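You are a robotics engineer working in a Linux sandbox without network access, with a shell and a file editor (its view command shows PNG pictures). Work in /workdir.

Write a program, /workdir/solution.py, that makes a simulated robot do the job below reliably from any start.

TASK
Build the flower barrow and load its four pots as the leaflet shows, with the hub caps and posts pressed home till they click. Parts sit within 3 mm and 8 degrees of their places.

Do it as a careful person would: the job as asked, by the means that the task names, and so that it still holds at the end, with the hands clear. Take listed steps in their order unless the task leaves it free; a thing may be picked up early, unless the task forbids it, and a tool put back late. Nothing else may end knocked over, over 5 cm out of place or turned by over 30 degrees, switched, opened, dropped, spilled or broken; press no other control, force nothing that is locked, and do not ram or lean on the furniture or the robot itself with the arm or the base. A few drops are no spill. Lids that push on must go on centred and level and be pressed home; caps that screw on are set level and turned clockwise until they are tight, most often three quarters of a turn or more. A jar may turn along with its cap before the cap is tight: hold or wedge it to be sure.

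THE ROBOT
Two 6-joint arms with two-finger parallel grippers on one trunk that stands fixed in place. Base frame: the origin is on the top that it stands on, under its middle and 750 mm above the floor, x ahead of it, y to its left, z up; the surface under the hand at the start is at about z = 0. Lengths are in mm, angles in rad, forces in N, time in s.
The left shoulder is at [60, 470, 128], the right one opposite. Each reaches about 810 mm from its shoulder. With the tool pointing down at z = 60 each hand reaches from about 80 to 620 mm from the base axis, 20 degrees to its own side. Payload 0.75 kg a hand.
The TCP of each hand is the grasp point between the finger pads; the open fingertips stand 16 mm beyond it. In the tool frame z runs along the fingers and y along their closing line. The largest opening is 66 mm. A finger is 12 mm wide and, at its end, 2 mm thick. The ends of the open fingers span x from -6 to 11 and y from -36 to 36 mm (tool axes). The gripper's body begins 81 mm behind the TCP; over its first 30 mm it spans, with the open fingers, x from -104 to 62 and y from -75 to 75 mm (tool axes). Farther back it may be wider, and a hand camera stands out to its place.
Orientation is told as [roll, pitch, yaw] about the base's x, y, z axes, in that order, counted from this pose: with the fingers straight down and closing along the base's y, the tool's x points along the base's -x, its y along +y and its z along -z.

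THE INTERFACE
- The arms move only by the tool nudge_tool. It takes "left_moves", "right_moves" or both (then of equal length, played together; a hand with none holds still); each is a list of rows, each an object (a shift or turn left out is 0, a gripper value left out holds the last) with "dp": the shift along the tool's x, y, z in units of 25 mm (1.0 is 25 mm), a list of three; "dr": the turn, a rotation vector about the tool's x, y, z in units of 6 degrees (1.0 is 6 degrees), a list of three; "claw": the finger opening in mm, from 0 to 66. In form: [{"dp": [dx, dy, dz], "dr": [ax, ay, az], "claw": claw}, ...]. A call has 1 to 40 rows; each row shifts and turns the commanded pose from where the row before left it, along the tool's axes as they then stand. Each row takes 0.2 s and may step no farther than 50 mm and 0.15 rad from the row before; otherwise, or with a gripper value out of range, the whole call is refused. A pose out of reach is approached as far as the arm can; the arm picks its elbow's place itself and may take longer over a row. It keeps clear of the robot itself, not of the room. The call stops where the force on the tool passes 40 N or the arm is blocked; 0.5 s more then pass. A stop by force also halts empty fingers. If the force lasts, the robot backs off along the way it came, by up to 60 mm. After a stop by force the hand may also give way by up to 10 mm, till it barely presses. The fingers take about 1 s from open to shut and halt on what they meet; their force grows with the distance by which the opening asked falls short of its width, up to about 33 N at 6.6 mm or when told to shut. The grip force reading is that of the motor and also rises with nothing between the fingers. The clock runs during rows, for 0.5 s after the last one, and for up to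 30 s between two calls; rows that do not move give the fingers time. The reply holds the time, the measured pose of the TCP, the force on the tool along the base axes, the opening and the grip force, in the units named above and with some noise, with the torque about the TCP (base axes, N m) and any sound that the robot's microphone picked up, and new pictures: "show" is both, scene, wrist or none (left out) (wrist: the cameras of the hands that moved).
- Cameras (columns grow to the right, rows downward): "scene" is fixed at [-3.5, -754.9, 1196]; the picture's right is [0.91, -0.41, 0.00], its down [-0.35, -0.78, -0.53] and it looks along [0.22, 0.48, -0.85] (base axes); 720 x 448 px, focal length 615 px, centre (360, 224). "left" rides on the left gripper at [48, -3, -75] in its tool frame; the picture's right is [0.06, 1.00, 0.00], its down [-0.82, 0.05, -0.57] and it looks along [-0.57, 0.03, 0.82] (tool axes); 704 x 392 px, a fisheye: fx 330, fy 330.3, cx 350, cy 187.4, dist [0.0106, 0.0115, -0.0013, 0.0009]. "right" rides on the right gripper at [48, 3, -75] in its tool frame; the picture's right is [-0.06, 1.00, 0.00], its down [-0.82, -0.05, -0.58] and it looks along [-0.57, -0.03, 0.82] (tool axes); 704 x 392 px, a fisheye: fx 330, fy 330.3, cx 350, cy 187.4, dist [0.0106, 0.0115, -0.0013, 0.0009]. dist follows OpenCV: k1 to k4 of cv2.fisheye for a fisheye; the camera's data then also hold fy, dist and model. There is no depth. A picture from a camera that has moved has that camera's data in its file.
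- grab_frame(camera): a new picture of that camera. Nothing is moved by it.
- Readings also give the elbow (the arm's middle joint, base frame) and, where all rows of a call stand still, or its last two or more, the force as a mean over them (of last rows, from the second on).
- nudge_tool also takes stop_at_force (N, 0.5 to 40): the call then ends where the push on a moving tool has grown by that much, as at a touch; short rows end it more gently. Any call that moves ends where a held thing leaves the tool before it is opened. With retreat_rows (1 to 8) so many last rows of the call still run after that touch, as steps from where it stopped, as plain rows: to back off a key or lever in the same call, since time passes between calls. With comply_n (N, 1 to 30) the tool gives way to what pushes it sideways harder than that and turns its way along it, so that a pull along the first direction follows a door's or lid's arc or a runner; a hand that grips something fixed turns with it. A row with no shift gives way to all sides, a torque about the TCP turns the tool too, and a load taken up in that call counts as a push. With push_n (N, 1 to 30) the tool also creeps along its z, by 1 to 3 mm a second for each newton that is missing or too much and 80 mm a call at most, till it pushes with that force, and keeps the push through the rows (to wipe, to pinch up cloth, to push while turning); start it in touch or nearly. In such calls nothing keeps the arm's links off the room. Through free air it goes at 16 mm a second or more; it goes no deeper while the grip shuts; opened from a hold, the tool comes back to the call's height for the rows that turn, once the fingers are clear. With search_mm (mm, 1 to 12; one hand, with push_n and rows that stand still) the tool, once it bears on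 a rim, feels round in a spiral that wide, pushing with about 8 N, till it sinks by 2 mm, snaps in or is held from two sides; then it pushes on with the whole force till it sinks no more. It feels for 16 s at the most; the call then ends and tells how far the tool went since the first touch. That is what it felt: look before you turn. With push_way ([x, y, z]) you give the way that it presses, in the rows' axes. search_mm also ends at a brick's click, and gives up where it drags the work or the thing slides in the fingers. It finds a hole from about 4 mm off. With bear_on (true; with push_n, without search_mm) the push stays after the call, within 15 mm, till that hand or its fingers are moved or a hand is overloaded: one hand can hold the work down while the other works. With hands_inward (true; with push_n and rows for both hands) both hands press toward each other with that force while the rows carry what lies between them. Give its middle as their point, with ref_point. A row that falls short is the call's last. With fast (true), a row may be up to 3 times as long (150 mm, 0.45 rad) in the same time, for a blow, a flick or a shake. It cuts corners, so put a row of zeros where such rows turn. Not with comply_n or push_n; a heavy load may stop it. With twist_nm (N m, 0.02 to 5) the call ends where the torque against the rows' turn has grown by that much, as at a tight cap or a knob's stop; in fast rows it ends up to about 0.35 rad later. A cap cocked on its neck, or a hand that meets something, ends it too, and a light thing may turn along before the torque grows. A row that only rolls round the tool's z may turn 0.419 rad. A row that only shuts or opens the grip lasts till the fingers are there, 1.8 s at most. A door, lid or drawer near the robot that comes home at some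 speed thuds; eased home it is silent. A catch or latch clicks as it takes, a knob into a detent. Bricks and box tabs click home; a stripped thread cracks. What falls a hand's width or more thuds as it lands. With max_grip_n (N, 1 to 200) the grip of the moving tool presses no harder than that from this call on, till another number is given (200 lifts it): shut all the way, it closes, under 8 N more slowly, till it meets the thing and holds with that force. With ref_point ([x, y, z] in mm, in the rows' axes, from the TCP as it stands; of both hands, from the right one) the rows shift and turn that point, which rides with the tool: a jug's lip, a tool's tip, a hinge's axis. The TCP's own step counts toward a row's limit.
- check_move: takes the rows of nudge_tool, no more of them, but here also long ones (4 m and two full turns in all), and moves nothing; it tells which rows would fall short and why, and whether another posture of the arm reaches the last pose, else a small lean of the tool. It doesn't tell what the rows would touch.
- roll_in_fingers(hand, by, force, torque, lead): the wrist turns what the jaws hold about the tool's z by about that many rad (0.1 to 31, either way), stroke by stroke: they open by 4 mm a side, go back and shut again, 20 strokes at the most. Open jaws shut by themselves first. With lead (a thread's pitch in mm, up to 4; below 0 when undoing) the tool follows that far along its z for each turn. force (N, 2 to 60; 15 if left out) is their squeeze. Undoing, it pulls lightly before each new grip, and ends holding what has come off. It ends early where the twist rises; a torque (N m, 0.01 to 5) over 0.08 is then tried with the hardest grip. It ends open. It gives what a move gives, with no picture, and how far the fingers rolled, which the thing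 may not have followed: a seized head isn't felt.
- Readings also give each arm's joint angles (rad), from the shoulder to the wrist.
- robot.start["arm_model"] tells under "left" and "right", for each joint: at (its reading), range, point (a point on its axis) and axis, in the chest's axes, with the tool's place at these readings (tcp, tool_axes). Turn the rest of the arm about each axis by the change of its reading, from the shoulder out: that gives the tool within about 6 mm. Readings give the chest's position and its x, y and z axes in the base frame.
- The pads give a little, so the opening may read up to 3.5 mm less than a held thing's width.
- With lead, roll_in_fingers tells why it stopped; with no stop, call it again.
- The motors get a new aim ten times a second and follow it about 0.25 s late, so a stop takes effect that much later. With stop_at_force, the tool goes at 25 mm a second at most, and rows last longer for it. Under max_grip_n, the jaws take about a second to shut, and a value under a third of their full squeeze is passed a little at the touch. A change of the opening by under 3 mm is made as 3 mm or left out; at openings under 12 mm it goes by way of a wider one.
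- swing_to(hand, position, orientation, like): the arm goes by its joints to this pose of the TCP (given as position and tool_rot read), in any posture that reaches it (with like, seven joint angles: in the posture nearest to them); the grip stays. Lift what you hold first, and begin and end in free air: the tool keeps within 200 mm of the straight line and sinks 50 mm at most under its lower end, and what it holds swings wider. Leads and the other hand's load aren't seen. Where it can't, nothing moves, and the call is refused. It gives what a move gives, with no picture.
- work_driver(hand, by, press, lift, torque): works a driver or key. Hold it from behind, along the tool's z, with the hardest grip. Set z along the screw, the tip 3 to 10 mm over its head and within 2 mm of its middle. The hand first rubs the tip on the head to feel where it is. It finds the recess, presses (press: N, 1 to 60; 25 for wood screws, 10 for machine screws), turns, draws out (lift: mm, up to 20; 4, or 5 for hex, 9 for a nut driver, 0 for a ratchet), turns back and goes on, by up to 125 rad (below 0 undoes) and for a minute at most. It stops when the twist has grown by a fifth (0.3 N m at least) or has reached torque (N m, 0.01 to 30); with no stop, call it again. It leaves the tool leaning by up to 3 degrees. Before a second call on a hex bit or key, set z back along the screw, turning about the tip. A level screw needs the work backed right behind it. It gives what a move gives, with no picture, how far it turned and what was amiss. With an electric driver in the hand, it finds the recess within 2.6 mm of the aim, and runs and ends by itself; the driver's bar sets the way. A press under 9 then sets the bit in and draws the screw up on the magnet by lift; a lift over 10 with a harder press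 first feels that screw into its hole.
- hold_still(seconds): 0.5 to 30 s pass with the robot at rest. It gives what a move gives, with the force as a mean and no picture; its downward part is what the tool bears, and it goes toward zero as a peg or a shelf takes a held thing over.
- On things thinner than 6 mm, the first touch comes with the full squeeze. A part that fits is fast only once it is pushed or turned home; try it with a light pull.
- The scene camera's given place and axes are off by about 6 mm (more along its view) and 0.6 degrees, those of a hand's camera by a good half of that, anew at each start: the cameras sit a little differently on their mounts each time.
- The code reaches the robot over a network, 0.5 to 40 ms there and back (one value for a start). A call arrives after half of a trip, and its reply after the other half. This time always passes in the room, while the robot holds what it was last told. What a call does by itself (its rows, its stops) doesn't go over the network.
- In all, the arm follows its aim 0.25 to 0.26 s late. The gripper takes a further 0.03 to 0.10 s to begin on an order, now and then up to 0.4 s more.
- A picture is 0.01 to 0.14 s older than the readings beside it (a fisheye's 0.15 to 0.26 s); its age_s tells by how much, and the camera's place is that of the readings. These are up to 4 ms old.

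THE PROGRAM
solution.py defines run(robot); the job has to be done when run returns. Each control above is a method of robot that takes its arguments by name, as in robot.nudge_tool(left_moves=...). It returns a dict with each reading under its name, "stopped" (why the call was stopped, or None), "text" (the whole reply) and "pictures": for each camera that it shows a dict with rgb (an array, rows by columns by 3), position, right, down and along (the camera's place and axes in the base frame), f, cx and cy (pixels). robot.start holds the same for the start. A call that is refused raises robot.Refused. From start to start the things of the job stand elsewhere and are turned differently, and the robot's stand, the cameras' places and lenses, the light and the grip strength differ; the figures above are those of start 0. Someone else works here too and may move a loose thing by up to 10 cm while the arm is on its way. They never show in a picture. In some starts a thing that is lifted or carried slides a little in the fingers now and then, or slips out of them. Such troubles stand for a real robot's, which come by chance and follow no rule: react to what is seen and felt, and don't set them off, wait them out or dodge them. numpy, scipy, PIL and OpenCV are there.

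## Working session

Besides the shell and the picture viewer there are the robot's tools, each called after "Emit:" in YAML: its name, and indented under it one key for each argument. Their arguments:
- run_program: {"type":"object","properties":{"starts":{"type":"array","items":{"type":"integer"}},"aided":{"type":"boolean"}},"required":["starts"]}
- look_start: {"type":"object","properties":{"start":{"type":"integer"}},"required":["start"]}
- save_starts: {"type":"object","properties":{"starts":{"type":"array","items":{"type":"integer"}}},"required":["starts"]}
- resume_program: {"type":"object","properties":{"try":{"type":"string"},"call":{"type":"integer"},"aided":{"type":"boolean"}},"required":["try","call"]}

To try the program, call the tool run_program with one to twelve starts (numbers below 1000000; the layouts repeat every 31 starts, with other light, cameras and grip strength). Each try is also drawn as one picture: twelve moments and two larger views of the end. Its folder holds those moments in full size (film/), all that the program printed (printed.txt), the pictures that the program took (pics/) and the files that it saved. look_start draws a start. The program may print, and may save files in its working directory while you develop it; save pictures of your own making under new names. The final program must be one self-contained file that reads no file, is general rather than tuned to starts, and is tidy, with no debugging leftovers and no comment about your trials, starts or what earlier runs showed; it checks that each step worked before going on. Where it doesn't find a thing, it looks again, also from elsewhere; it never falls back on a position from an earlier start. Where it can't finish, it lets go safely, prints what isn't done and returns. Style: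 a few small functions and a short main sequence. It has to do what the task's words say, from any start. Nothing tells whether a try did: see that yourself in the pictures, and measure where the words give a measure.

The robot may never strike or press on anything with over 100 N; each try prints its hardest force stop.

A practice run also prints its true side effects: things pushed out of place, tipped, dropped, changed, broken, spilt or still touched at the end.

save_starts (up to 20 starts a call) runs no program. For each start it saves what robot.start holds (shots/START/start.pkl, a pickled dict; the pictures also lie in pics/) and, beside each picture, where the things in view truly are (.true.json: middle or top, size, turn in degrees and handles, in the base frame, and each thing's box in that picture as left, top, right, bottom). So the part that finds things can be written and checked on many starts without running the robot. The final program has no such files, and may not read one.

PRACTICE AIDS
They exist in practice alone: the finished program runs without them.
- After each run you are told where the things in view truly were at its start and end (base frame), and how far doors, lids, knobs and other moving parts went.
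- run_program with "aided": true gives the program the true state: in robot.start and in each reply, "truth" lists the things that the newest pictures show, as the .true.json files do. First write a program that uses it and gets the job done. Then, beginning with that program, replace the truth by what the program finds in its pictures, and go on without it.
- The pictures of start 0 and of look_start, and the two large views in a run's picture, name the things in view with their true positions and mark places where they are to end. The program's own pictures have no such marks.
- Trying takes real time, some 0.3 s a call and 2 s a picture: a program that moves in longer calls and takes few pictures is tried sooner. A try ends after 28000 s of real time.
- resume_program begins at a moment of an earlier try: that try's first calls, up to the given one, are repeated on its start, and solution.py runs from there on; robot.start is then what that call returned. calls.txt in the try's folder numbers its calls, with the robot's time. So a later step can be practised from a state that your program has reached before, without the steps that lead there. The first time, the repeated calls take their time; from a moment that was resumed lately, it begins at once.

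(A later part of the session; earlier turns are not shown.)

```bash
cd /workdir; cat src/h_plans.py src/i_main.py | cut -c1-170
```

```text
# ---------------------------------------------------------------- planning

class Job:
    """A part and its seat on a base, the force to feel for that with, and where and how hard to hold the deck down."""

    def __init__(self, name, seat, base="body", touch=7, steady_at=(), weight=14):
        self.name, self.seat, self.base, self.touch, self.steady_at, self.weight = name, seat, base, touch, steady_at, weight
        self.on_body = seat if base == "body" else AWNING_SEAT @ seat


def on_axle(side, out):
    return shift(-55, side * out, 30) @ spin("x", -90 * side)


AWNING_SEAT = shift(z=148.1)
OVER_AXLE = ((-50, 0, 54), (-50, 22, 54), (-50, -22, 54), (0, 0, 54))
HANDLE_END = ((108, 0, 54), (104, 26, 54), (104, -26, 54))
RIDGE = ((-60, 0, 171), (88, 0, 171))
JOBS = [Job("wheel 1", on_axle(1, 56.3), touch=6, steady_at=OVER_AXLE, weight=18),
        Job("wheel 2", on_axle(-1, 56.3), touch=6, steady_at=OVER_AXLE, weight=18),
        Job("cap 1", on_axle(1, 60.5), touch=6.5, steady_at=OVER_AXLE, weight=29),
        Job("cap 2", on_axle(-1, 60.5), touch=6.5, steady_at=OVER_AXLE, weight=29),
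        Job("white pot", shift(-75, 0, 45)), Job("blue pot", shift(-25, 0, 45)),
        Job("yellow pot", shift(25, 0, 45)), Job("purple pot", shift(75, 0, 45)),
        Job("rail 1", shift(0, -32, 54)), Job("rail 2", shift(0, 32, 54)),
        Job("post 1", shift(-108, 0, 54), steady_at=HANDLE_END), Job("post 2", shift(108, 0, 54)),
        Job("awning", AWNING_SEAT, touch=3.5), Job("sign", shift(z=23), base="awning", touch=4)]
PUSH_FITS = 4
MIDDLE = shift(230)
NO_BALLS = np.zeros((0, 4))


class Way:
    """A way to handle a part: the arm and its hold, the part's spins where it is taken and put, and the other hand's hold."""

    def __init__(self, arm, hold, width, drawback):
        self.arm, self.hold, self.width, self.drawback = arm, hold, width, drawback
        self.taken = self.put = np.eye(4)
        self.steadying = self.filled = None

    def rate_take(self, room, kind, pose):
        poses = [(take_poses(pose @ s @ self.hold), s) for s in kind.spins]
        score, self.taken = max(((ease(self.arm, room, tools, self.width + kind.play), s) for tools, s in poses), key=first)
        return score

    def puts(self, room, kind, place):
        """Yields (ease, spin) for each way round that the part can be put in its place."""
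        for s in kind.spins:
            score = ease(self.arm, room, put_poses(kind, place, s @ self.hold), self.width + 7)
            if score >= 0:
                yield score, s

    def take(self, cell, part, lodged=False):
        """Takes the part, unless it is lodged out of where it is, and gives it the axes that it will have in its place."""
        part.local = part.local @ self.taken @ inverse(self.put)
        cell.park(self.arm.mate)
        if part.parent is not self.arm:
            take_hold(cell, self.arm, part, self.put @ self.hold, self.width)
            if not lodged:
                lift(self.arm)


def all_ways(cell, kind):
    return [Way(arm, *way) for arm, way in product(cell.arms, kind.grips)]


def takes(cell, part, without=()):
    """(ease, way) for each way to have a part in a hand."""
    if part.parent in cell.arms:
        return [(30, Way(part.parent, inverse(part.local), part.parent.width, 0))]
    room = Room(cell.standing([part, *without]))
    ways = [(way.rate_take(room, part.kind, part.pose), way) for way in all_ways(cell, part.kind) if not cell.load(way.arm)]
    return [way for way in ways if way[0] >= 0]


def clearance(one, other):
    """The gap between the larger balls of two arms."""
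    one, other = one[one[:, 3] > 4], other[other[:, 3] > 4]
    return (cdist(one[:, :3], other[:, :3]) - one[:, 3:] - other[:, 3]).min() - 6


class Site:
    """The body at a pose among other things."""

    def __init__(self, pose, things):
        self.pose, self.around, self.room = pose, Room(things), Room(things + [Thing("body", BODY, pose)])
        self.steadyings = cache(self.find_steadyings)

    def find_steadyings(self, arm, spots):
        """The ways, best first, to press on the barrow at one of these spots: (ease, hold, balls that the arm fills)."""
        ways = []
        for (rank, spot), tilt, s in product(enumerate(spots), (0, 20, -20, 38, -38), ROUND[::3]):
            hold = shift(*spot) @ s @ grip((0, 0, 4.5 + abs(tilt) / 20), tilt)
            poses = [self.pose @ hold, backed_off(self.pose @ hold, 1.5)]
            score = ease(arm, self.around, poses, 0) * (1 - rank / 12 - abs(tilt) / 200)
            if score > 0:
                ways.append((score, hold, arm.filled(poses, 0)))
        return sorted(ways, key=first, reverse=True) if spots else [(99, None, None)]

    def rate_fitting(self, job, kind, way, enough=99):
        """How well a part can be fitted this way, with the other hand's help; notes the best spin and help in the way."""
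        best, place = -1.0, self.pose @ job.on_body
        for score, s in way.puts(self.room, kind, place):
            if score > best:
                tools = put_poses(kind, place, s @ way.hold)
                filled = way.arm.filled(tools, way.width + 7)
                filled = np.vstack([filled, move_balls(backed_off(tools[0], 3) @ inverse(tools[0]), filled[-len(filled) // 3:])])
            for its_score, hold, balls in self.steadyings(way.arm.mate, job.steady_at):
                joint_score = min(score, its_score)
                if joint_score <= best:
                    break
                joint_score = joint_score if hold is None else min(joint_score, 2 * clearance(filled, balls))
                if joint_score > max(0, best):
                    best, way.put, way.steadying, way.filled = joint_score, s, hold, filled
            if best > enough:
                break
        return best


def site_of(cell, job):
    """The body where it stands. The fingers fit between the pots, so these don't count for a rail."""
    part, body = cell[job.name], cell["body"]
    pots = [cell[name] for name in POTS if part.kind is RAIL and cell[name].parent is body]
    return Site(body.pose, [thing for thing in cell.standing([part] + pots) if thing is not body])


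def plan_job(cell, job, lodged):
    """The best way to take a part and fit it, or None."""
    part, site, ways = cell[job.name], site_of(cell, job), []
    for take, way in [(30, way) for way in all_ways(cell, part.kind)] if lodged else takes(cell, part):
        put = site.rate_fitting(job, part.kind, way)
        way.taken = way.put if lodged else way.taken
        if put >= 0:
            ways.append((min(take, put) + put / 4 - way.drawback, way))
    return max(ways, key=first, default=(0, None))[1]


def rate_site(site, jobs, takers):
    """How well the jobs can be done at a site, and the balls that the hands then fill."""
    scores, filled = [], []
    for job in jobs:
        kind, ways = takers[job.name]
        best = (-1.0, None)
        for way in ways:
            share = 1 - way.drawback / 80
            if best[0] < 22 * share:
                best = max(best, (site.rate_fitting(job, kind, way, 24) * share, way.filled), key=first)
        if best[0] < 4:
            return -99, None
        scores.append(best[0])
        filled.append(best[1])
    return min(scores) + np.mean(scores) / 2, np.vstack(filled)


def takers_of(cell, job, due):
    """The part's kind, and the ways to hold it in its turn; unless it is due, also those that need it moved first."""
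    part, gone = cell[job.name], [cell["body"]] + [cell[j.name] for j in JOBS[:JOBS.index(job)]]
    direct = [way for score, way in takes(cell, part, gone) if score > 3]
    moved = [Way(way.arm, way.hold, way.width, way.drawback + 30) for way in all_ways(cell, part.kind)]
    return part.kind, sorted(direct + moved * (part.parent is None and not due or not direct), key=lambda way: way.drawback)


def in_the_way(things, spot):
    barrow = Room([Thing("barrow", BARROW, spot)])
    return [t for t in things if t.parent is None and barrow.gap_to(t, t.pose) < (45 if t.kind is AWNING else 20)]


def make_room(cell, jobs):
    """Stands the body where these jobs can be done, after clearing that spot."""
    body = cell["body"]
    things, takers, rated = cell.standing([body]), {job.name: takers_of(cell, job, job is jobs[0]) for job in jobs}, []
    spots = [shift(x, y) @ spin("z", a) for x, y, a in product(range(170, 320, 20), range(-110, 71, 20), range(0, 360, 15))]
    spots.sort(key=lambda spot: norm((spot - MIDDLE)[:2, 3] * [1, 1.3]) + 90 * abs(spot[1, 0]))
    for spot in [level(body.pose)] + spots:
        blocking = in_the_way(things, spot)
        if all(t.kind.grips for t in blocking):
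            score, filled = rate_site(Site(spot, [t for t in things if t not in blocking]), jobs, takers)
            if score > 0:
                drawback = 4 * len(blocking) + apart(spot, MIDDLE) / 15 + 2 * (apart(spot, level(body.pose)) > 0.01)
                rated.append((score - drawback, spot, blocking, filled))
        if len(rated) == 16:
            break
    if not rated:
        raise Trouble("there is no room to work on the barrow")
    _, spot, blocking, filled = max(rated, key=first)
    for thing in sorted(blocking, key=lambda t: t.kind is AWNING):
        move(cell, thing, lambda: free_spots(cell, thing, spot, filled))
    if body.parent or apart(spot, level(body.pose)) > 0.01:
        move(cell, body, lambda: [spot])


def free_spots(cell, thing, barrow_at, filled=NO_BALLS, near=(280, -260)):
    """Yields poses, best first, in which a loose thing can lie clear of everything."""
    room = Room(cell.standing([thing]) + [Thing("barrow", BARROW, barrow_at)], filled)
    for rest in thing.kind.rests:
        turns = range(0, 180, 30) if thing.kind.pegs.size != 3 else [0] if rest[2, 2] == 1 else range(0, 360, 45)
        spots = [shift(x, y) @ spin("z", a) @ rest for x, y, a in product(range(120, 500, 25), range(-440, 300, 25), turns)]
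        spots = sorted(((room.gap_to(thing, spot), spot) for spot in spots), key=lambda way: apart(way[1], shift(*near)) / 12 - min(60, way[0]))
        yield from [spot for gap, spot in spots if gap > 25][:300]


def carry(cell, thing, spots):
    """Picks a thing up and stands it on the first of these spots that can be reached; tells whether there was one."""
    room, ways = Room(cell.standing([thing])), takes(cell, thing)
    for spot in spots if ways else ():
        puts = [(min(take, put) - way.drawback, way, s) for take, way in ways for put, s in way.puts(room, thing.kind, spot) if put > 3]
        if puts:
            _, way, way.put = max(puts, key=first)
            way.take(cell, thing)
            set_down(cell, way.arm, thing, spot)
            return True
    return False


def empty_hands(cell, but=None):
    """Puts down whatever else the hands hold."""
    for arm in cell.arms:
        load = cell.load(arm)
        if load not in (None, but) and not carry(cell, load, free_spots(cell, load, cell["body"].pose)):
            shed(cell, arm)


def move(cell, thing, spots):
    """Carries a thing to one of the spots that a function gives, after emptying the hands if need be."""
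    if not carry(cell, thing, spots()):
        empty_hands(cell, thing)
        if not carry(cell, thing, spots()):
            raise Trouble(f"the {thing.name} can't be moved")


def meeting_poses(giver, given, taken):
    """The poses of a part, in the air between the arms, at which hands with these two holds can meet."""
    down, across = unit(given[:3, 2] + taken[:3, 2]), unit(given[:3, 2] - taken[:3, 2]) * giver.side
    axes = np.eye(4)
    axes[:3, :3] = [np.cross(across, -down), across, -down]
    spots = product(((220, 0), (240, -150)), (170, 270, 335), (0, 25, -25)) if abs(given[:3, 2] @ taken[:3, 2]) < 0.6 else ()
    return [shift(*spot, z) @ spin("z", a) @ axes for spot, z, a in spots]


def hand_over(cell, part, wanted):
    """Passes a part to the other hand, which takes it in one of the wanted ways; tells whether that could be done."""
    room, kind, meetings = Room(cell.standing([part])), part.kind, []
    for (take, give), way, s in product(takes(cell, part), wanted, kind.spins[::len(kind.spins) // 12 + 1]):
        given, taken = give.taken @ give.hold, s @ way.hold
        if way.arm is give.arm.mate and norm(apply(given, PINCH) - apply(taken, PINCH)) > 30:
            for pose in meeting_poses(give.arm, given, taken):
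                giving, taking = [pose @ given, backed_off(pose @ given, 1.3)], take_poses(pose @ taken)
                score = min(take, ease(give.arm, room, giving, OPEN), ease(way.arm, room, taking, OPEN))
                if score > 0 and room.gap(move_balls(pose, kind.balls)) > 25:
                    score = min(score, 12 + 2 * clearance(give.arm.filled(giving, give.width), way.arm.filled(taking, way.width)))
                    meetings.append((score - way.drawback / 2 - pose[2, 3] / 100, score, give, way, taken, pose))
    _, score, give, way, taken, pose = max(meetings, key=first, default=[0] * 6)
    if score > 0:
        give.put = give.taken
        give.take(cell, part)
        cell.travel(give.arm, pose @ inverse(part.local))
        sight_load(cell, give.arm.look(), part)
        take_hold(cell, way.arm, part, taken, way.width)
        withdraw(give.arm, give.width + 16)
    return score > 0


def make_way(cell, job):
    """Lays the part elsewhere, passes it to the other hand or moves the barrow, so that a job becomes possible."""
    part, site, body = cell[job.name], site_of(cell, job), cell["body"]
    wanted = [way for way in all_ways(cell, part.kind) if site.rate_fitting(job, part.kind, way, 15) > 2]
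    if not wanted:
        return make_room(cell, JOBS[JOBS.index(job):])
    room, near = Room(cell.standing([part])), (200, np.mean([way.arm.shoulder[1] for way in wanted]) / 3)
    spots = free_spots(cell, part, body.pose, near=near) if part.kind not in (RAIL, SIGN) else ()
    handy = (spot for spot in spots if any(way.rate_take(room, part.kind, spot) > 10 for way in wanted))
    if carry(cell, part, handy) or hand_over(cell, part, wanted):
        return None
    if part.parent in cell.arms:
        return empty_hands(cell)
    if part.parent or not carry(cell, part, free_spots(cell, part, body.pose)):
        return make_room(cell, JOBS[JOBS.index(job):])


# ---------------------------------------------------------------- building

def do_job(cell, job):
    """Picks a part up, fits it while the other hand holds the barrow, and checks it."""
    fitting, part = Fitting(cell, job), cell[job.name]
    empty_hands(cell, part)
    cell.handled = part
    if fitting.lodged() and (fitting.clicked or not part.kind.snaps) and fitting.home():
        return
    lodged = fitting.lodged()
    way = plan_job(cell, job, lodged) or make_way(cell, job) or plan_job(cell, job, lodged := fitting.lodged())
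    if way is None:
        raise Trouble(f"there is no way to fit the {job.name}")
    arm, helper = way.arm, way.arm.mate
    way.take(cell, part, lodged)
    if job.steady_at:
        if not lodged and clearance(helper.filled([cell["body"].pose @ way.steadying], OPEN), arm.filled([arm.pose], OPEN)) < 70:
            cell.park(arm)
        touch(cell, helper, way.steadying)
        helper.push(-Z, job.weight, 12, bear_on=True)
    fitting.fit(lodged)
    if job.steady_at:
        helper.relax()
        withdraw(helper, 0)
    if not fitting.home(helper if part.kind is AWNING else arm):
        raise Trouble(f"the {job.name} isn't home")
    if job.steady_at:
        cell.park_both()


def press_posts(cell):
    """Presses on the awning's ridge, toward either end, till the posts that it has loosened have clicked home again."""
    body, awning = cell["body"], cell["awning"]
    for spot in RIDGE * 3:
        if awning.parent is body and len(cell.clicks) < PUSH_FITS:
            site = Site(body.pose, [thing for thing in cell.standing() if thing not in (body, awning)])
            ways = [(score, hold, arm) for arm in cell.arms for score, hold, _ in site.steadyings(arm, (spot,))]
            for _, hold, arm in sorted(ways, key=first)[-1:]:
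                cell.park(arm.mate)
                touch(cell, arm, hold)
                press_till_click(cell, arm)
                withdraw(arm, 0)


def draw_back(cell):
    """Raises the hands and parks them; a part that has left the fingers counts as lost."""
    for arm in cell.arms:
        arm.relax()
    for arm in sorted(cell.arms, key=lambda arm: not cell.load(arm)):
        load = cell.load(arm)
        if load:
            arm.set_claw(0)
        if load and arm.width < 0.5:
            load.put(level(load.pose), None)
            load.lost = True
        higher = arm.backward(backed_off(arm.pose))
        higher = higher if comfort(higher) > -0.05 else raised(arm, arm.joints, arm.pose[2, 3] + 45)
        if higher is not None and arm.pose[2, 3] < 250:
            arm.shunned.append(arm.joints)
            arm.follow(between(arm, [arm.joints, higher]), free=False)
        if not cell.load(arm):
            arm.set_claw(OPEN)
    cell.park_both()


def recover(cell):
    """After a trouble: draws the hands back, and finds the body and whatever else may have moved."""
    draw_back(cell)
    for arm in cell.arms:
        if cell.load(arm) and sight_load(cell, arm.look(), cell.load(arm)).quality < 0.4:
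            shed(cell, arm)
            cell.park(arm)
    doubtful = [cell["body"], cell.handled, cell.handled.root]
    survey(cell, [t for t in cell.standing() if t in doubtful or t.lost and t.pose[2, 3] > -500])


def persist(cell, step):
    """Does a step; after a trouble it recovers and tries again."""
    for attempt in range(7):
        try:
            if attempt:
                recover(cell)
            return step()
        except Trouble:
            if attempt == 6:
                raise


def get_ready(cell):
    """Calibrates the cameras and the joints, and finds everything on the table."""
    for arm in cell.arms:
        cell.park(arm)
        calibrate_mount(arm)
    survey(cell, [cell["body"]])
    persist(cell, lambda: calibrate_joints(cell))
    persist(cell, lambda: examine(cell, cell["body"]))
    persist(cell, lambda: survey(cell, [cell[name] for name in ON_TABLE], 5))
    cell.things.remove(cell["unseen"])
    cell.ready = True


def match_caps(cell):
    """Names the caps so that each lies toward the side of the barrow that it is for."""
    one, two = cell["cap 1"], cell["cap 2"]
    if (one.pose - two.pose)[:3, 3] @ cell["body"].pose[:3, 1] < 0:
        one.name, two.name = two.name, one.name


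def build(cell):
    get_ready(cell)
    persist(cell, lambda: make_room(cell, JOBS))
    match_caps(cell)
    for job in JOBS:
        persist(cell, lambda: do_job(cell, job))
        cell.done.append(job)
        persist(cell, lambda: press_posts(cell))
        del cell.clicks[Fitting(cell, job).clicks:]
        for arm in cell.arms:
            arm.shunned.clear()


def run(robot):
    cell = Cell(robot)
    try:
        build(cell)
    except Trouble as trouble:
        print(f"Gave up, as {trouble}. Not done: {', '.join(job.name for job in JOBS if job not in cell.done)}.")
    for step in draw_back, empty_hands, draw_back:
        with suppress(Trouble):
            step(cell)
```

```bash
cd /workdir; cat src/g_skills.py | cut -c1-170
```

```text
# ---------------------------------------------------------------- handling

RISE = 1.2  # how far a hand rides up when it presses sideways


def backed_off(tool, share=1.0):
    return shift(z=22 * share) @ tool @ shift(z=-28 * share)


def eyeing(tool):
    """The pose from which the camera sees what the fingers are to take."""
    return shift(z=20) @ tool @ shift(16, 0, -45)


def take_poses(tool):
    return [tool, backed_off(tool, 0.5), eyeing(tool)]


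def put_poses(kind, place, hold):
    """The tool's poses with the part in its place, before it, and after letting go."""
    return [place @ hold, shift(z=40) @ place @ shift(z=kind.depth + 11) @ hold, backed_off(place @ hold)]


def ease(arm, room, poses, opening):
    """How well the hand can take these poses, by clearance, joint range and past troubles; below 0 it can't."""
    joints = [arm.backward(pose) for pose in poses] if poses[0][2, 2] < -0.4 else [None]
    room_to_move = min(map(comfort, joints))
    if room_to_move < 0 or abs(np.diff(joints, axis=0)).max() > 0.7:
        return -1.0
    hand, gap = hand_balls(min(OPEN, round(opening))), min(14.0, *map(foot_gap, poses))
    for q in joints:
        balls = arm.balls(q, hand)
        gap = min(gap, room.gap(balls, fine=True, table=False))
        if gap < 0 or (balls[:, 2] < balls[:, 3] - 1).any():
            return -1.0
    troubles = sum(norm(joints[0] - other) < 0.5 for other in arm.shunned)
    return (gap + 30 * min(room_to_move, 0.45) - 4 * poses[0][2, 2]) * 0.7 ** troubles


def take_hold(cell, arm, part, hold, width):
    """Closes the fingers on a part, with the tool at this pose in the part's axes."""
    if arm.claw != OPEN:
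        arm.set_claw(OPEN)
    part.ground()
    cell.handled = part
    cell.travel(arm, eyeing(part.pose @ hold))
    view = arm.look()
    carried = isinstance(part.parent, Thing) and sight(cell, view, part.parent, LOOSE, 10).good
    fallen = part.parent is None and part.pose[2, 2] < 0.95
    if not sight(cell, view, part, NUDGED if carried else LYING if fallen else LOOSE, 5 if carried else 10, alone=True).good:
        raise Trouble(f"the {part.name} isn't where it was")
    opening = min(OPEN, width + part.kind.play)
    if opening < OPEN:
        arm.set_claw(opening)
    arm.settle(backed_off(part.pose @ hold, 0.45), 2, 2, lax=Z)
    arm.settle(part.pose @ hold, 1.6, 3)
    arm.set_claw(0)
    if not max(0.5, width - 5) < arm.width < width + 4:
        withdraw(arm, opening)
        raise Trouble(f"the fingers didn't close on the {part.name}")
    part.put(part.pose, arm)
    part.local = shift(y=-apply(part.local @ hold, PINCH)[1]) @ part.local


def lift(arm):
    arm.slide(shift(z=14) @ arm.pose, 4, free=False, rest=0)
    arm.slide(shift(z=25) @ arm.pose)


def withdraw(arm, opening):
    arm.set_claw(min(OPEN, opening))
    arm.slide(backed_off(arm.pose, 0.5), 6, free=False, rest=0)
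    arm.slide(backed_off(arm.pose, 0.8))


def set_down(cell, arm, thing, spot):
    def tool(height):
        return shift(z=height) @ spot @ inverse(thing.local)

    cell.travel(arm, tool(22))
    sight_load(cell, arm.look(), thing)
    arm.settle(tool(6), 2.5, 2)
    arm.slide(tool(-1.5), 3, free=False)
    thing.put(shift(*(thing.pose - spot)[:2, 3]) @ spot, None)
    withdraw(arm, arm.width + 7)


def shed(cell, arm):
    """Lowers what a hand holds onto a free spot till it touches, and lets go; the thing then counts as lost."""
    thing, hand, room = cell.load(arm), cell.laden_hand(arm), Room(cell.standing())
    tools = [shift(x, -y * arm.side, hand[:, 2].max() + 30) @ DOWN for x, y in product(range(200, 450, 40), range(100, 450, 40))]
    cell.travel(arm, max(tools, key=lambda tool: min(90, room.gap(move_balls(tool, hand), table=False)) - apart(tool, arm.pose) / 50))
    arm.push(-Z, 4, 28)
    arm.relax()
    thing.put(level(thing.pose), None)
    thing.lost = True
    withdraw(arm, OPEN)


def touch(cell, arm, hold):
    """Sets shut fingertips on the barrow."""
    body = cell["body"]
    if arm.claw != OPEN:
        arm.set_claw(OPEN)
    cell.travel(arm, backed_off(body.pose @ hold, 1.5))
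    if not sight(cell, arm.look(), body, LOOSE, 15).good:
        raise Trouble("the body isn't where it was")
    arm.set_claw(0)
    arm.settle(shift(z=8) @ body.pose @ hold, 2.5, 2)
    arm.slide(body.pose @ hold, 3, free=False, rest=0)


def press_till_click(cell, arm):
    """Presses straight down, ever harder, till all push fits have clicked, and eases off the same way."""
    spot, lead, forces = arm.pose, np.zeros(3), [5, 11, 17, 22, 26, 30, 33]
    while forces:
        arm.press([(shift(*lead) @ spot, -forces[0] * Z)])
        lead += 0.7 * (apply(spot, PINCH) - apply(arm.pose, PINCH)) * [1, 1, 0]
        forces = forces[1:] if len(cell.clicks) < PUSH_FITS else []
    arm.press([(shift(*lead * share) @ spot, -17 * share * Z) for share in (1, 0.5, 0)] + [(shift(z=8) @ spot, 0 * Z)])


class Fitting:
    """A part on its way into its seat on a base."""

    def __init__(self, cell, job):
        self.cell, self.job, self.part, self.base = cell, job, cell[job.name], cell[job.base]
        self.kind, self.misses, self.on_posts = self.part.kind, [], self.part.kind in (AWNING, SIGN)
        self.clicks = sum(cell[j.name].kind.snaps for j in JOBS[:JOBS.index(job) + 1])

    @property
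    def arm(self):
        return self.part.parent

    @property
    def place(self):
        return self.base.pose @ self.job.seat

    @property
    def inward(self):
        return -self.place[:3, 2]

    @property
    def pegs(self):
        return apply(self.part.local, self.kind.pegs)

    @property
    def clicked(self):
        """Whether all push fits up to this one have been heard to click home."""
        return len(self.cell.clicks) >= self.clicks

    def tool(self, out, aside=(0, 0), skew=0.0):
        """The tool's pose with the part so far out of its seat."""
        return self.place @ shift(*aside, out) @ spin("z", skew) @ inverse(self.part.local)

    def offsets(self):
        """Where the pegs are, in the seat's axes, from where they belong."""
        return apply(inverse(self.place) @ self.part.pose, self.kind.pegs) - self.kind.pegs

    def entered(self):
        offsets, upright = self.offsets(), -self.inward @ self.part.pose[:3, 2] > 0.95
        return bool(upright and -5 < offsets[:, 2].max() < self.kind.depth - 3.5 and norm(offsets[:, :2]).max() < 4)

    def lodged(self):
        """Tells whether the part, left to itself, has its pegs in their holes; it is then given the axes of its seat."""
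        if self.part.parent in self.cell.arms:
            return False
        self.part.local = self.part.local @ max(self.kind.spins, key=lambda s: (inverse(self.place) @ self.part.pose @ s).trace())
        if self.entered():
            self.part.put(self.part.pose, self.base)
        return self.entered()

    def look(self):
        """Corrects how the part lies in the fingers and where the base is."""
        view = self.arm.look()
        held = sight_load(self.cell, view, self.part, *(END_ON, ()) if self.kind in (RAIL, SIGN) else ())
        if self.kind is AWNING:
            self.watch()
        else:
            base = sight(self.cell, view, self.base, NUDGED)
            if base.quality < 0.65:
                base = sight(self.cell, view, self.base, SHOVED, 16)
            if not (base.good or base.hidden):
                raise Trouble(f"the {self.base.name} isn't where it was")
        if held.quality < 0.3 or self.kind is AWNING and not held.good:
            raise Trouble(f"the {self.part.name} lies askew in the fingers")

    def watch(self):
        """Has the other hand see where the base is under the part, which hides it from its own camera."""
        view = self.arm.mate.look()
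        part = search(self.cell, view, self.part, WATCHED, 8)
        view.pose = shift(*(self.part.pose - part.pose)[:3, 3]) @ view.pose
        self.base.ground()
        if not (part.good and sight(self.cell, view, self.base, WATCHED_BASE, 16).good):
            raise Trouble(f"the {self.base.name} isn't where it was")

    def witness(self):
        """Has the other hand look across the part, which its own camera sees end on; tells whether that saw it."""
        cell, part = self.cell, self.part
        view = look_at(cell, [part, self.base], [self.arm.mate], (200, 320), self.arm.pose[:3, 1]).look()
        base = search(cell, view, self.base, ROUGH, 10)
        view.pose = self.base.pose @ inverse(base.pose) @ view.pose
        return base.good and (sight_rail(cell, view, part) if self.kind is RAIL else sight_load(cell, view, part, SIDE_ON).good)

    def approach(self):
        """Brings the part near its seat, and sees how the two lie to each other."""
        cell, arm, self.misses = self.cell, self.arm, []
        self.base.ground()
        cell.travel(arm, shift(z=32) @ self.tool(self.kind.depth + 11))
        if self.kind is AWNING:
            look_at(cell, [self.part, self.base, cell["post 1"], cell["post 2"]], [arm.mate], (270, 380), clearance=55)
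            return self.look()
        view = arm.look()
        seen = sight_load(cell, view, self.part, *(END_ON, ()) if self.kind is RAIL else ()).good
        if not sight(cell, view, self.base, LOOSE, 16).good:
            raise Trouble(f"the {self.base.name} isn't where it was")
        if self.kind in (RAIL, SIGN):
            seen = self.witness() or self.witness()
            cell.park(arm.mate)
        if not seen:
            raise Trouble(f"the {self.part.name} lies askew in the fingers")

    def doubt(self):
        """How far off the pegs may be across their holes: most of all along the camera's sight."""
        ray = unit(apply(inverse(self.place), self.arm.view.pose[:3, 3]) - self.kind.pegs.mean(0))[:2]
        return 1.4 * np.eye(2) + np.outer(ray, ray) * (self.kind is not AWNING)

    def likeliest(self):
        """Where the hole most likely is, given where the pegs have missed it."""
        grid = np.array(list(product(np.arange(-3.9, 4, 0.3), repeat=2)))
        odds = np.exp(-norm(grid @ np.linalg.inv(self.doubt())) ** 2 / 1.5)
        for miss in self.misses:
            odds *= 1 - 0.7 * np.exp(-norm(grid - miss) ** 2 / 1.5)
        return grid[odds.argmax()]

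    def lower(self, aside):
        """Lets the part down in short steps, each aimed anew so as not to bend the posts, till it is well in or held up."""
        for sunk in (-0.5, 2, 4.5, 7):
            self.arm.slide(self.tool(self.kind.depth - sunk, aside), free=False)
            if self.offsets()[:, 2].mean() > self.kind.depth - sunk + 3:
                break

    def wiggle(self, aside):
        """Presses the pegs on their holes and, till they go in, rubs them round."""
        arm, depth, push, skew = self.arm, self.kind.depth, self.job.touch * self.inward, 1.2 * (len(self.kind.pegs) > 1)
        ring = [self.tool(depth - 2, aside + self.doubt() @ [cos(a), sin(a)], skew * sin(a * 1.5)) for a in np.arange(1, 12) * pi / 4]
        for poses in ring[:6], ring[6:] + [self.tool(depth - 2, aside)]:
            if not self.entered():
                arm.press([(pose, push) for pose in poses], self.pegs.mean(0))

    def peck(self):
        """Sets the pegs on their holes and feels for these; tells whether they went in."""
        arm, depth, aside, push = self.arm, self.kind.depth, self.likeliest(), self.job.touch * self.inward
        for out in (11, 7.5, 4.5):
            arm.slide(self.tool(depth + out, aside))
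        self.look()
        arm.settle(self.tool(depth + 2.5, aside), 0.9, 4, self.pegs, self.inward)
        aside = aside - RISE * Z @ self.place[:3, :2]
        if self.on_posts:
            self.lower(aside)
        else:
            steps = [(self.tool(depth - 2, aside), k * push) for k in (0, 0.3, 0.6, 1)]
            arm.press([(self.tool(depth + 0.5, aside), 0 * push)] + steps, self.pegs.mean(0))
        tried = self.offsets()[:, :2].mean(0)
        if self.kind is not AWNING:
            self.wiggle(aside)
        if self.kind.snaps:
            arm.push(self.inward, 7, 6, comply_n=2)
        self.look()
        if self.entered() or self.kind.snaps and self.clicked:
            return True
        self.misses.append(tried)
        self.back_out()
        return False

    def back_out(self):
        """Draws the part clear of its seat, if it is near."""
        offsets = self.offsets()
        if max(norm(offsets[:, :2]).min(), offsets[:, 2].min()) < self.kind.depth + 12:
            self.arm.relax()
            self.arm.slide(shift(*self.inward * min(-2, offsets[:, 2].min() - self.kind.depth - 6)) @ self.arm.pose, 4, free=False)

    def insert(self):
        """Finds the holes with the pegs, in a few rounds of tries."""
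        for _ in range(2):
            self.approach()
            if any(self.peck() for _ in range(4)):
                return
        raise Trouble(f"the {self.part.name} didn't go in")

    def push_home(self, again):
        """Pushes the part in, ever harder, till it is home; a push fit has to click. A cap slides in the fingers, so one push is all."""
        part = self.part
        for attempt in range(again, again + (1 if self.kind is CAP else 3)):
            self.arm.push(self.inward, min(30, 18 + 5 * attempt) if self.kind.snaps else 4 + 3 * attempt, comply_n=2)
            if self.kind is POST:  # it can't sink past its seat, so the fingers have slid down it
                part.local = part.local @ shift(z=max(0, -self.offsets()[0, 2]))
            self.look()
            if self.clicked if self.kind.snaps else self.offsets()[:, 2].max() < 1.5:
                return
            if not self.entered():
                raise Trouble(f"the {part.name} has missed its seat")
        if self.kind is POST and part.tumbled:
            self.back_out()
            part.local = part.local @ shift(z=105) @ OVER
            raise Trouble(f"the {part.name} is upside down")

    def let_go(self):
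        arm = self.arm
        if not self.on_posts:
            arm.relax()
        self.part.homes.append((self.base, self.job.seat))
        self.part.put(self.place if self.on_posts or self.kind.snaps and self.clicked else self.part.pose, self.base)
        withdraw(arm, arm.width + 7)
        arm.set_claw(OPEN)

    def fit(self, lodged):
        """Takes the held part home and lets go; after a trouble it leaves the part clear of its seat, or home."""
        try:
            if not lodged:
                self.insert()
            if lodged or not self.on_posts:
                self.push_home(lodged)
        except Trouble:
            if not (self.kind.snaps and self.clicked):
                self.back_out()
                raise
        self.let_go()

    def home(self, arm=None):
        """Looks whether the part sits in its place, first with this hand from where it is; a push fit must have clicked."""
        cell, part, rail = self.cell, self.part, self.kind is RAIL
        for attempt in range(3):
            if attempt or rail or not arm:
                arm = look_at(cell, [part, self.base], cell.free_arms, across=self.place[:3, 1] if rail else None)
            view = arm.look()
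            seen = sight(cell, view, self.base, LOOSE, 10).good and (
                sight_rail(cell, view, part) if rail else sight(cell, view, part, SEATED, 6, alone=True).good)
            if seen and abs(self.offsets()).max() < 2.8 and -self.inward @ part.pose[:3, 2] > cos(radians(6)):
                if self.clicked or not self.kind.snaps:
                    part.local = self.job.seat
                return self.clicked or not self.kind.snaps
        return False
```

```bash
cd /workdir; cat src/e_things.py | cut -c1-170
```

```text
# ---------------------------------------------------------------- the things

UPRIGHT = [np.eye(4)]
ROUND = [spin("z", a) for a in range(0, 360, 15)]
EITHER_WAY = ROUND[::12]
LEANS = (0, 12, -12, 24, -24)
FLAT, OVER = spin("x", 90), spin("x", 180)


class Kind:
    """What parts of one sort have in common.

    bulk: rough boxes (x, y and z ranges) or upright cylinders (radius, z range) to keep clear of
    grips: the ways to hold it, as (tool pose in its axes, width there, drawback)
    spins: the turns that leave it looking the same
    rests: the tilts at which it can be laid down, and falls: others at which a fall may leave it
    pegs: the points that must meet their holes, and depth: how far these go in
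    play: how much wider than the part the fingers open to take it
    snaps: whether it clicks home
    """

    def __init__(self, shape, bulk, grips=(), spins=EITHER_WAY, rests=(), falls=(), pegs=(), depth=0, play=14, snaps=False):
        self.shape, self.grips, self.spins = shape, grips, spins
        self.rests, self.falls = ([lying(shape, tilt) for tilt in tilts] for tilts in (rests, falls))
        self.pegs, self.depth, self.play, self.snaps = np.array(pegs, float), depth, play, snaps
        self.bulk, skin = [], Shape(11)
        for *across, zs in bulk:
            ranges = np.array([*across, zs] if len(across) == 2 else [(-across[0], across[0])] * 2 + [zs], float)
            self.bulk.append((shift(*ranges.mean(1)), np.diff(ranges).ravel() / 2, len(across) == 1))
            if len(across) == 2:
                skin.box(*ranges)
            else:
                for z in np.linspace(*zs, 2 + (zs[1] - zs[0]) // 15):
                    skin.ring(z * Z, Z, across[0])
        self.balls = np.c_[skin.points, np.zeros(len(skin.points))]
        self.size = np.ptp(skin.points, axis=0).max() if bulk else 0


def lying(shape, tilt):
    """The pose of a shape that is tilted about its x and lies on the table, over the origin."""
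    _, y, z = apply(spin("x", tilt), shape.points).T
    return shift(0, -(y.min() + y.max()) / 2 * (tilt > 0), -z.min()) @ spin("x", tilt)


def grips(pinch, width, tilts, drawback=0, axes=np.eye(4)):
    """Grips at a point, the first tilt being the best."""
    return [(axes @ grip(pinch, tilt), width, drawback + abs(tilt - tilts[0]) / 5) for tilt in tilts]


def side_grips(width, *heights):
    """Grips from above on a round part that lies on its side."""
    return [way for z in heights for way in grips((0, 0, z), width, (90, -90, 68, -68, 112, -112), 40)]


def flat_grips(width, y, z, *xs):
    """Grips across a plate that lies on either face, toward either end."""
    return [way for x, i, k, tilt in product(xs, SIDES, SIDES, (0, 22, -22))
            for way in grips((i * x, k * y, z + abs(tilt) / 14), width, (tilt,), 15 + abs(tilt), spin("x", 90 * k))]


def awning_grips():
    """Grips across the awning: to set it on its posts, to take it over in the air, and for when it lies on its back."""
    tops = [grips((x, 0, 6.5 + abs(tilt) / 10), 59, (tilt,), abs(x) / 3 + abs(tilt) / 5) for x, tilt in product((0, 45, -45, 85, -85), LEANS)]
    backs = [grips((x, 0, -6), 59, (45, -45, 15, -15), 35, OVER) for x in (45, -45, 85, -85)]
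    return sum(tops + backs, grips((0, 0, 9), 59, (45, -45), 35))


def pot_kind(clay, flowers):
    return Kind(pot_shape(clay, flowers), [(21.5, (0, 36)), (15, (36, 50))], grips((0, 0, 30), 42.5, LEANS + (35, -35)) + side_grips(42.5, 30),
                ROUND, rests=(0, 71), pegs=[(0, 0, 0)], depth=9)


BODY = Kind(body_shape(), [((-120, 120), (-40, 40), (0, 54)), ((-63, -47), (-69, 69), (22, 38)), ((120, 162), (-32, 32), (44, 53))],
            grips((0, 0, 53.5), 20, LEANS, 0, spin("z", 90)) + grips((0, 0, 53.5), 20, LEANS, 0, spin("z", -90)), UPRIGHT, rests=(0,), play=20)
BLOCK = Kind(block_shape(), [((-85, 85), (-100, 100), (0, 18))], rests=(0,))
WHEEL = Kind(wheel_shape(), [(29, (-4, 4))], grips((0, 0, 20), 8, (0,), 0, FLAT) + grips((0, 0, 3.5), 58, (50, 45), 10),
             ROUND + [OVER @ s for s in ROUND], rests=(0,), falls=(90,), pegs=[(0, 0, 0)], depth=16)
CAP = Kind(cap_shape(), [(9, (0, 16))], grips((0, 0, 11.5), 18, (54, 50, 46)) + grips((0, 0, 9), 18, LEANS + (35, -35), 5)
           + grips((0, 0, -6), 18, (45, -45), 30, OVER) + side_grips(18, 7),
           ROUND, rests=(0, 90), falls=(133, 180), pegs=[(0, 0, 0)], depth=8, play=18, snaps=True)
POTS = {"white pot": pot_kind(PALE, PINK), "blue pot": pot_kind(BLUE, YELLOW),
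        "yellow pot": pot_kind(YELLOW, PURPLE), "purple pot": pot_kind(PURPLE, PALE)}
RAIL = Kind(rail_shape(), [((-85, 85), (-3, 3), (-8, 25))],
            [way for x in (0, 50, -50) for way in grips((x, 0, 18), 6, (0, -8, 8), abs(x) / 8)] + flat_grips(24.5, 12, 2, 43.6, 6.2),
            rests=(90,), falls=(0,), pegs=[(65, 0, -8), (-65, 0, -8)], depth=8)
POST = Kind(post_shape(), [(6, (-8, 116))], grips((0, 0, 66), 12, LEANS) + grips((-2, 0, 66), 12, (45,), 28)
            + grips((2, 0, 66), 12, (-45,), 12) + side_grips(12, 54, 22, 84),
            ROUND, rests=(90,), pegs=[(0, 0, -8)], depth=8, play=18, snaps=True)
LYING_POST = post_shape(0.85)  # lit from above, its flanks fade into its shadow
AWNING = Kind(awning_shape(), [((-122, 122), (-30, 30), (0, 23))], awning_grips(),
              rests=(0, 180), pegs=[(108, 0, 11), (-108, 0, 11)], depth=11)
SIGN = Kind(sign_shape(), [((-35, 35), (-2, 2), (-9, 24))],
            [way for x in (0, 16, -16) for way in grips((x, 0, 15), 4, LEANS, abs(x) / 4)] + flat_grips(24, 12, 3, 24),
            rests=(90,), falls=(0,), pegs=[(10, 0, -9), (-10, 0, -9)], depth=9)
LEAFLET = Kind(leaflet_shape(), [((15 * i, 193), (-213, 213), (0, 29 * i + 29)) for i in range(9)])
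STAND = Kind(Shape(), [(48, (0, 110)), ((-250, 15), (-28, 28), (0, 600))])
FOOT = Kind(Shape(), [(104, (0, 18)), (74, (0, 85)), (62, (0, 170)), ((-200, -60), (-52, 52), (0, 65))])
UNSEEN = Kind(Shape(), [((-100, 700), (-650, 650), (0, 140)), ((440, 700), (-340, 340), (0, 200)), ((475, 700), (-340, 340), (0, 265))])
BARROW = Kind(Shape(), [((-122, 122), (-40, 40), (0, 170)), ((-84, -26), (-78, 78), (0, 59)), ((120, 162), (-32, 32), (0, 53))])

ON_TABLE = {"body": BODY, "block": BLOCK, "awning": AWNING, "leaflet": LEAFLET, **POTS, "cap 1": CAP, "cap 2": CAP}
ON_BLOCK = {"wheel 1": (WHEEL, shift(46, 78, 37) @ FLAT), "wheel 2": (WHEEL, shift(-40, 78, 37) @ FLAT),
            "rail 1": (RAIL, shift(0, -75, 20)), "rail 2": (RAIL, shift(0, -30, 20)),
            "post 1": (POST, shift(0, 25, 20)), "post 2": (POST, shift(-55, 25, 20)), "sign": (SIGN, shift(52, 25, 20))}


class Thing:
    """A thing with its pose relative to what carries it: another thing, a hand or (None) the table.

    While it is lost, its pose is where it was last; its homes are the (carrier, pose) that it may have dropped into,
    and its decoys the poses at which it only seemed to lie. Once it has tumbled, its ends may have been mistaken.
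    """

    def __init__(self, name, kind, local=np.eye(4), parent=None, lost=False):
        self.name, self.kind, self.local, self.parent, self.lost = name, kind, local, parent, lost
        self.homes, self.decoys, self.tumbled = [(parent, local)] if parent else [], [], False

    @property
    def pose(self):
        return self.local if self.parent is None else self.parent.pose @ self.local

    @property
    def root(self):
        return self.parent.root if isinstance(self.parent, Thing) else self

    def put(self, pose, parent):
        self.local, self.parent = rigid(pose if parent is None else inverse(parent.pose) @ pose), parent

    def rides_on(self, carrier):
        return self is carrier or self.parent is carrier or isinstance(self.parent, Thing) and self.parent.rides_on(carrier)

    def ground(self):
        """Takes out the small tilt and rise that sightings have given to the body or the block under it."""
        if self.root.kind in (BODY, BLOCK) and self.root.parent is None:
            self.root.local = level(self.root.local)


class Room:
    """What an arm has to keep clear of: the table, these things, and the balls that cover the other arm."""

    def __init__(self, things, others=np.zeros((0, 4))):
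        bulk = [(thing.pose @ box, half, round_) for thing in things for box, half, round_ in thing.kind.bulk]
        self.frames = np.array([inverse(box)[:3] for box, _, _ in bulk]).reshape(-1, 3, 4)
        self.halves = np.array([half for _, half, _ in bulk]).reshape(-1, 3)
        self.rounds, self.others = np.array([round_ for _, _, round_ in bulk], bool), others

    def gap(self, balls, fine=False, table=True):
        """The least clearance; if fine, that of small balls counts for more, as fingertips may go near."""
        middle = balls[:, :3].mean(0)
        reach = norm(balls[:, :3] - middle).max() + 70
        near = norm(np.maximum(abs(self.frames @ np.append(middle, 1)) - self.halves, 0)) < reach
        gaps = balls[:, 2] if table else np.full(len(balls), 99.0)
        if near.any():
            local = abs(self.frames[near, :, :3] @ balls[:, :3].T + self.frames[near, :, 3:])
            rounds = self.rounds[near]
            local[rounds, 0], local[rounds, 1] = np.hypot(local[rounds, 0], local[rounds, 1]), 0
            out = local - self.halves[near, :, None]
            gaps = np.minimum(gaps, (np.sqrt((np.maximum(out, 0) ** 2).sum(1)) + np.minimum(out.max(1), 0)).min(0))
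        others = self.others[norm(self.others[:, :3] - middle) < reach + 55]
        if len(others):
            gaps = np.minimum(gaps, (cdist(balls[:, :3], others[:, :3]) - others[:, 3] - 6).min(1))
        gaps = gaps - balls[:, 3]
        return (gaps / np.clip(balls[:, 3] / 6, 0.25, 1)).min() if fine else gaps.min()

    def gap_to(self, thing, pose):
        return self.gap(move_balls(pose, thing.kind.balls), table=False)


class Cell:
    """The two arms and all that is known of the table; clicks has an entry for each push fit that was heard to go home."""

    def __init__(self, robot):
        self.clicks = []
        self.left, self.right = self.arms = Arm(robot, "left", self.clicks), Arm(robot, "right", self.clicks)
        self.left.mate, self.right.mate = self.right, self.left
        self.things = [Thing(name, kind, shift(z=-999), lost=True) for name, kind in ON_TABLE.items()]
        self.things += [Thing(name, kind, slot, self["block"]) for name, (kind, slot) in ON_BLOCK.items()]
        self.things += [Thing("foot", FOOT, shift(*arm.shoulder[:2])) for arm in self.arms]
        self.things += [Thing("stand", STAND), Thing("unseen", UNSEEN)]
        self.dice, self.ready, self.done, self.handled = np.random.default_rng(0), False, [], self["body"]

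    def __getitem__(self, name):
        return next(thing for thing in self.things if thing.name == name)

    def riders(self, carrier):
        return [thing for thing in self.things if thing.rides_on(carrier)]

    def load(self, arm):
        return next((thing for thing in self.things if thing.parent is arm), None)

    @property
    def free_arms(self):
        return [arm for arm in self.arms if not self.load(arm)] or self.arms

    def laden_hand(self, arm):
        back = inverse(arm.pose)
        return np.vstack([hand_balls(round(arm.width))] + [move_balls(back @ t.pose, t.kind.balls) for t in self.riders(arm)])

    def room(self, arm):
        return Room([t for t in self.things if not t.rides_on(arm)], arm.mate.filled([arm.mate.pose], arm.mate.width))

    def standing(self, without=()):
        """The things that no hand holds."""
        return [t for t in self.things if t.root.parent is None and not any(map(t.rides_on, without))]

    def scenery(self, without=()):
        shape = Shape()
        for thing in self.things:
            if not (thing in without or thing.lost or thing.root.lost):
                shape.include(thing.kind.shape, thing.pose)
        return shape

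    def figure(self, thing):
        """A thing's shape with what it carries. Fitted parts add edges, but wheels wobble and pickets are too much alike."""
        shape = copy(LYING_POST if thing.kind is POST and abs(thing.pose[2, 2]) < 0.7 else thing.kind.shape)
        fitted = [job.name for job in self.done if self[job.name].kind not in (WHEEL, RAIL)]
        for rider in self.riders(thing):
            if not (rider is thing or rider.lost):
                shape.include(rider.kind.shape, inverse(thing.pose) @ rider.pose, rider.name in fitted)
        return shape

    def cover(self, view, without=()):
        """Everything that may hide something in a view."""
        return self.scenery(without).include(view.hands)

    def route(self, arm, goal):
        """Joint angles that lead to the goal, clear of everything."""
        room, hand, start = self.room(arm), self.laden_hand(arm), arm.joints

        def gap_at(joints):
            pose = arm.forward(joints)
            return pose, min(room.gap(arm.balls(joints, hand)), foot_gap(pose))

        def clear(joints, ends=(gap_at(start), gap_at(goal))):
            pose, gap = gap_at(joints)
            return gap > min(14, *(its_gap - 1.5 + 0.15 * apart(pose, end) for end, its_gap in ends))

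        def passable(a, b):
            return all(map(clear, self.dice.permutation(between(arm, [a, b]))))

        if passable(start, goal):
            return between(arm, [start, goal])
        trees = [[start]], [[goal]]
        for attempt in range(600):
            mine, theirs = trees[attempt % 2], trees[1 - attempt % 2]
            if attempt < 10:
                way, corner = mine[0], raised(arm, mine[0][0], 110 + 50 * (attempt // 2))
            else:
                way = mine[self.dice.integers(len(mine))]
                corner = withdrawn(arm, way[-1], self.dice)
            if corner is not None and passable(way[-1], corner):
                mine.append(way + [corner])
                for other in sorted(theirs, key=lambda other: len(other) + norm(other[-1] - corner))[:5]:
                    if passable(corner, other[-1]):
                        return between(arm, (mine[-1] + other[::-1])[::1 - 2 * (attempt % 2)])
        raise NoWay(f"the {arm.name} arm finds no clear way")

    def travel(self, arm, goal):
        joints = arm.backward(goal)
        if comfort(joints) < -0.05:
            raise Trouble(f"the {arm.name} arm can't reach its goal")
        arm.follow(self.route(arm, joints))

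    def park(self, arm):
        rest = shift(250, -420 * arm.side, 290) @ DOWN
        if apart(arm.pose, rest) > 40:
            self.travel(arm, rest)

    def park_both(self):
        with suppress(NoWay):
            self.park(self.right)
        self.park(self.left)
        self.park(self.right)


def raised(arm, joints, height):
    """The joints with the tool lifted to this height, drawn in as far as the reach demands."""
    pose = arm.forward(joints)
    inward = unit((arm.shoulder - pose[:3, 3]) * [1, 1, 0])
    for draw in range(0, 160, 10):
        lifted = arm.backward(shift(*draw * inward + max(0, height - pose[2, 3]) * Z) @ pose)
        if height > pose[2, 3] and comfort(lifted) >= min(0, comfort(joints)) and abs(lifted - joints).max() < 1.6:
            return lifted
    return None


def withdrawn(arm, joints, dice):
    """The joints after a random step, most often up, back along the tool or toward the shoulder."""
    pose = arm.forward(joints)
    ways = np.array([Z, -pose[:3, 2], unit((arm.shoulder - pose[:3, 3]) * [1, 1, 0]), unit(dice.normal(size=3))])
    moved = arm.backward(shift(*dice.random(4) ** 2 * 130 @ ways) @ pose)
    if moved is None or abs(moved - joints).max() > 1.6:
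        return None
    return np.clip(moved + dice.normal(0, [0.1, 0, 0, 0.3, 0.3, 0.8]) * (dice.random() < 0.4), LOWEST, HIGHEST)


def between(arm, corners):
    """Short steps from corner to corner, with a pause at each."""
    path = []
    for a, b in zip(corners, corners[1:]):
        count = int(max(apart(arm.forward(a), arm.forward(b)) / 32, abs(b - a).max() / 0.125)) + 1
        path += [a + (b - a) * (i + 1) / count for i in range(count)] + [b]
    return path[:-1]
```

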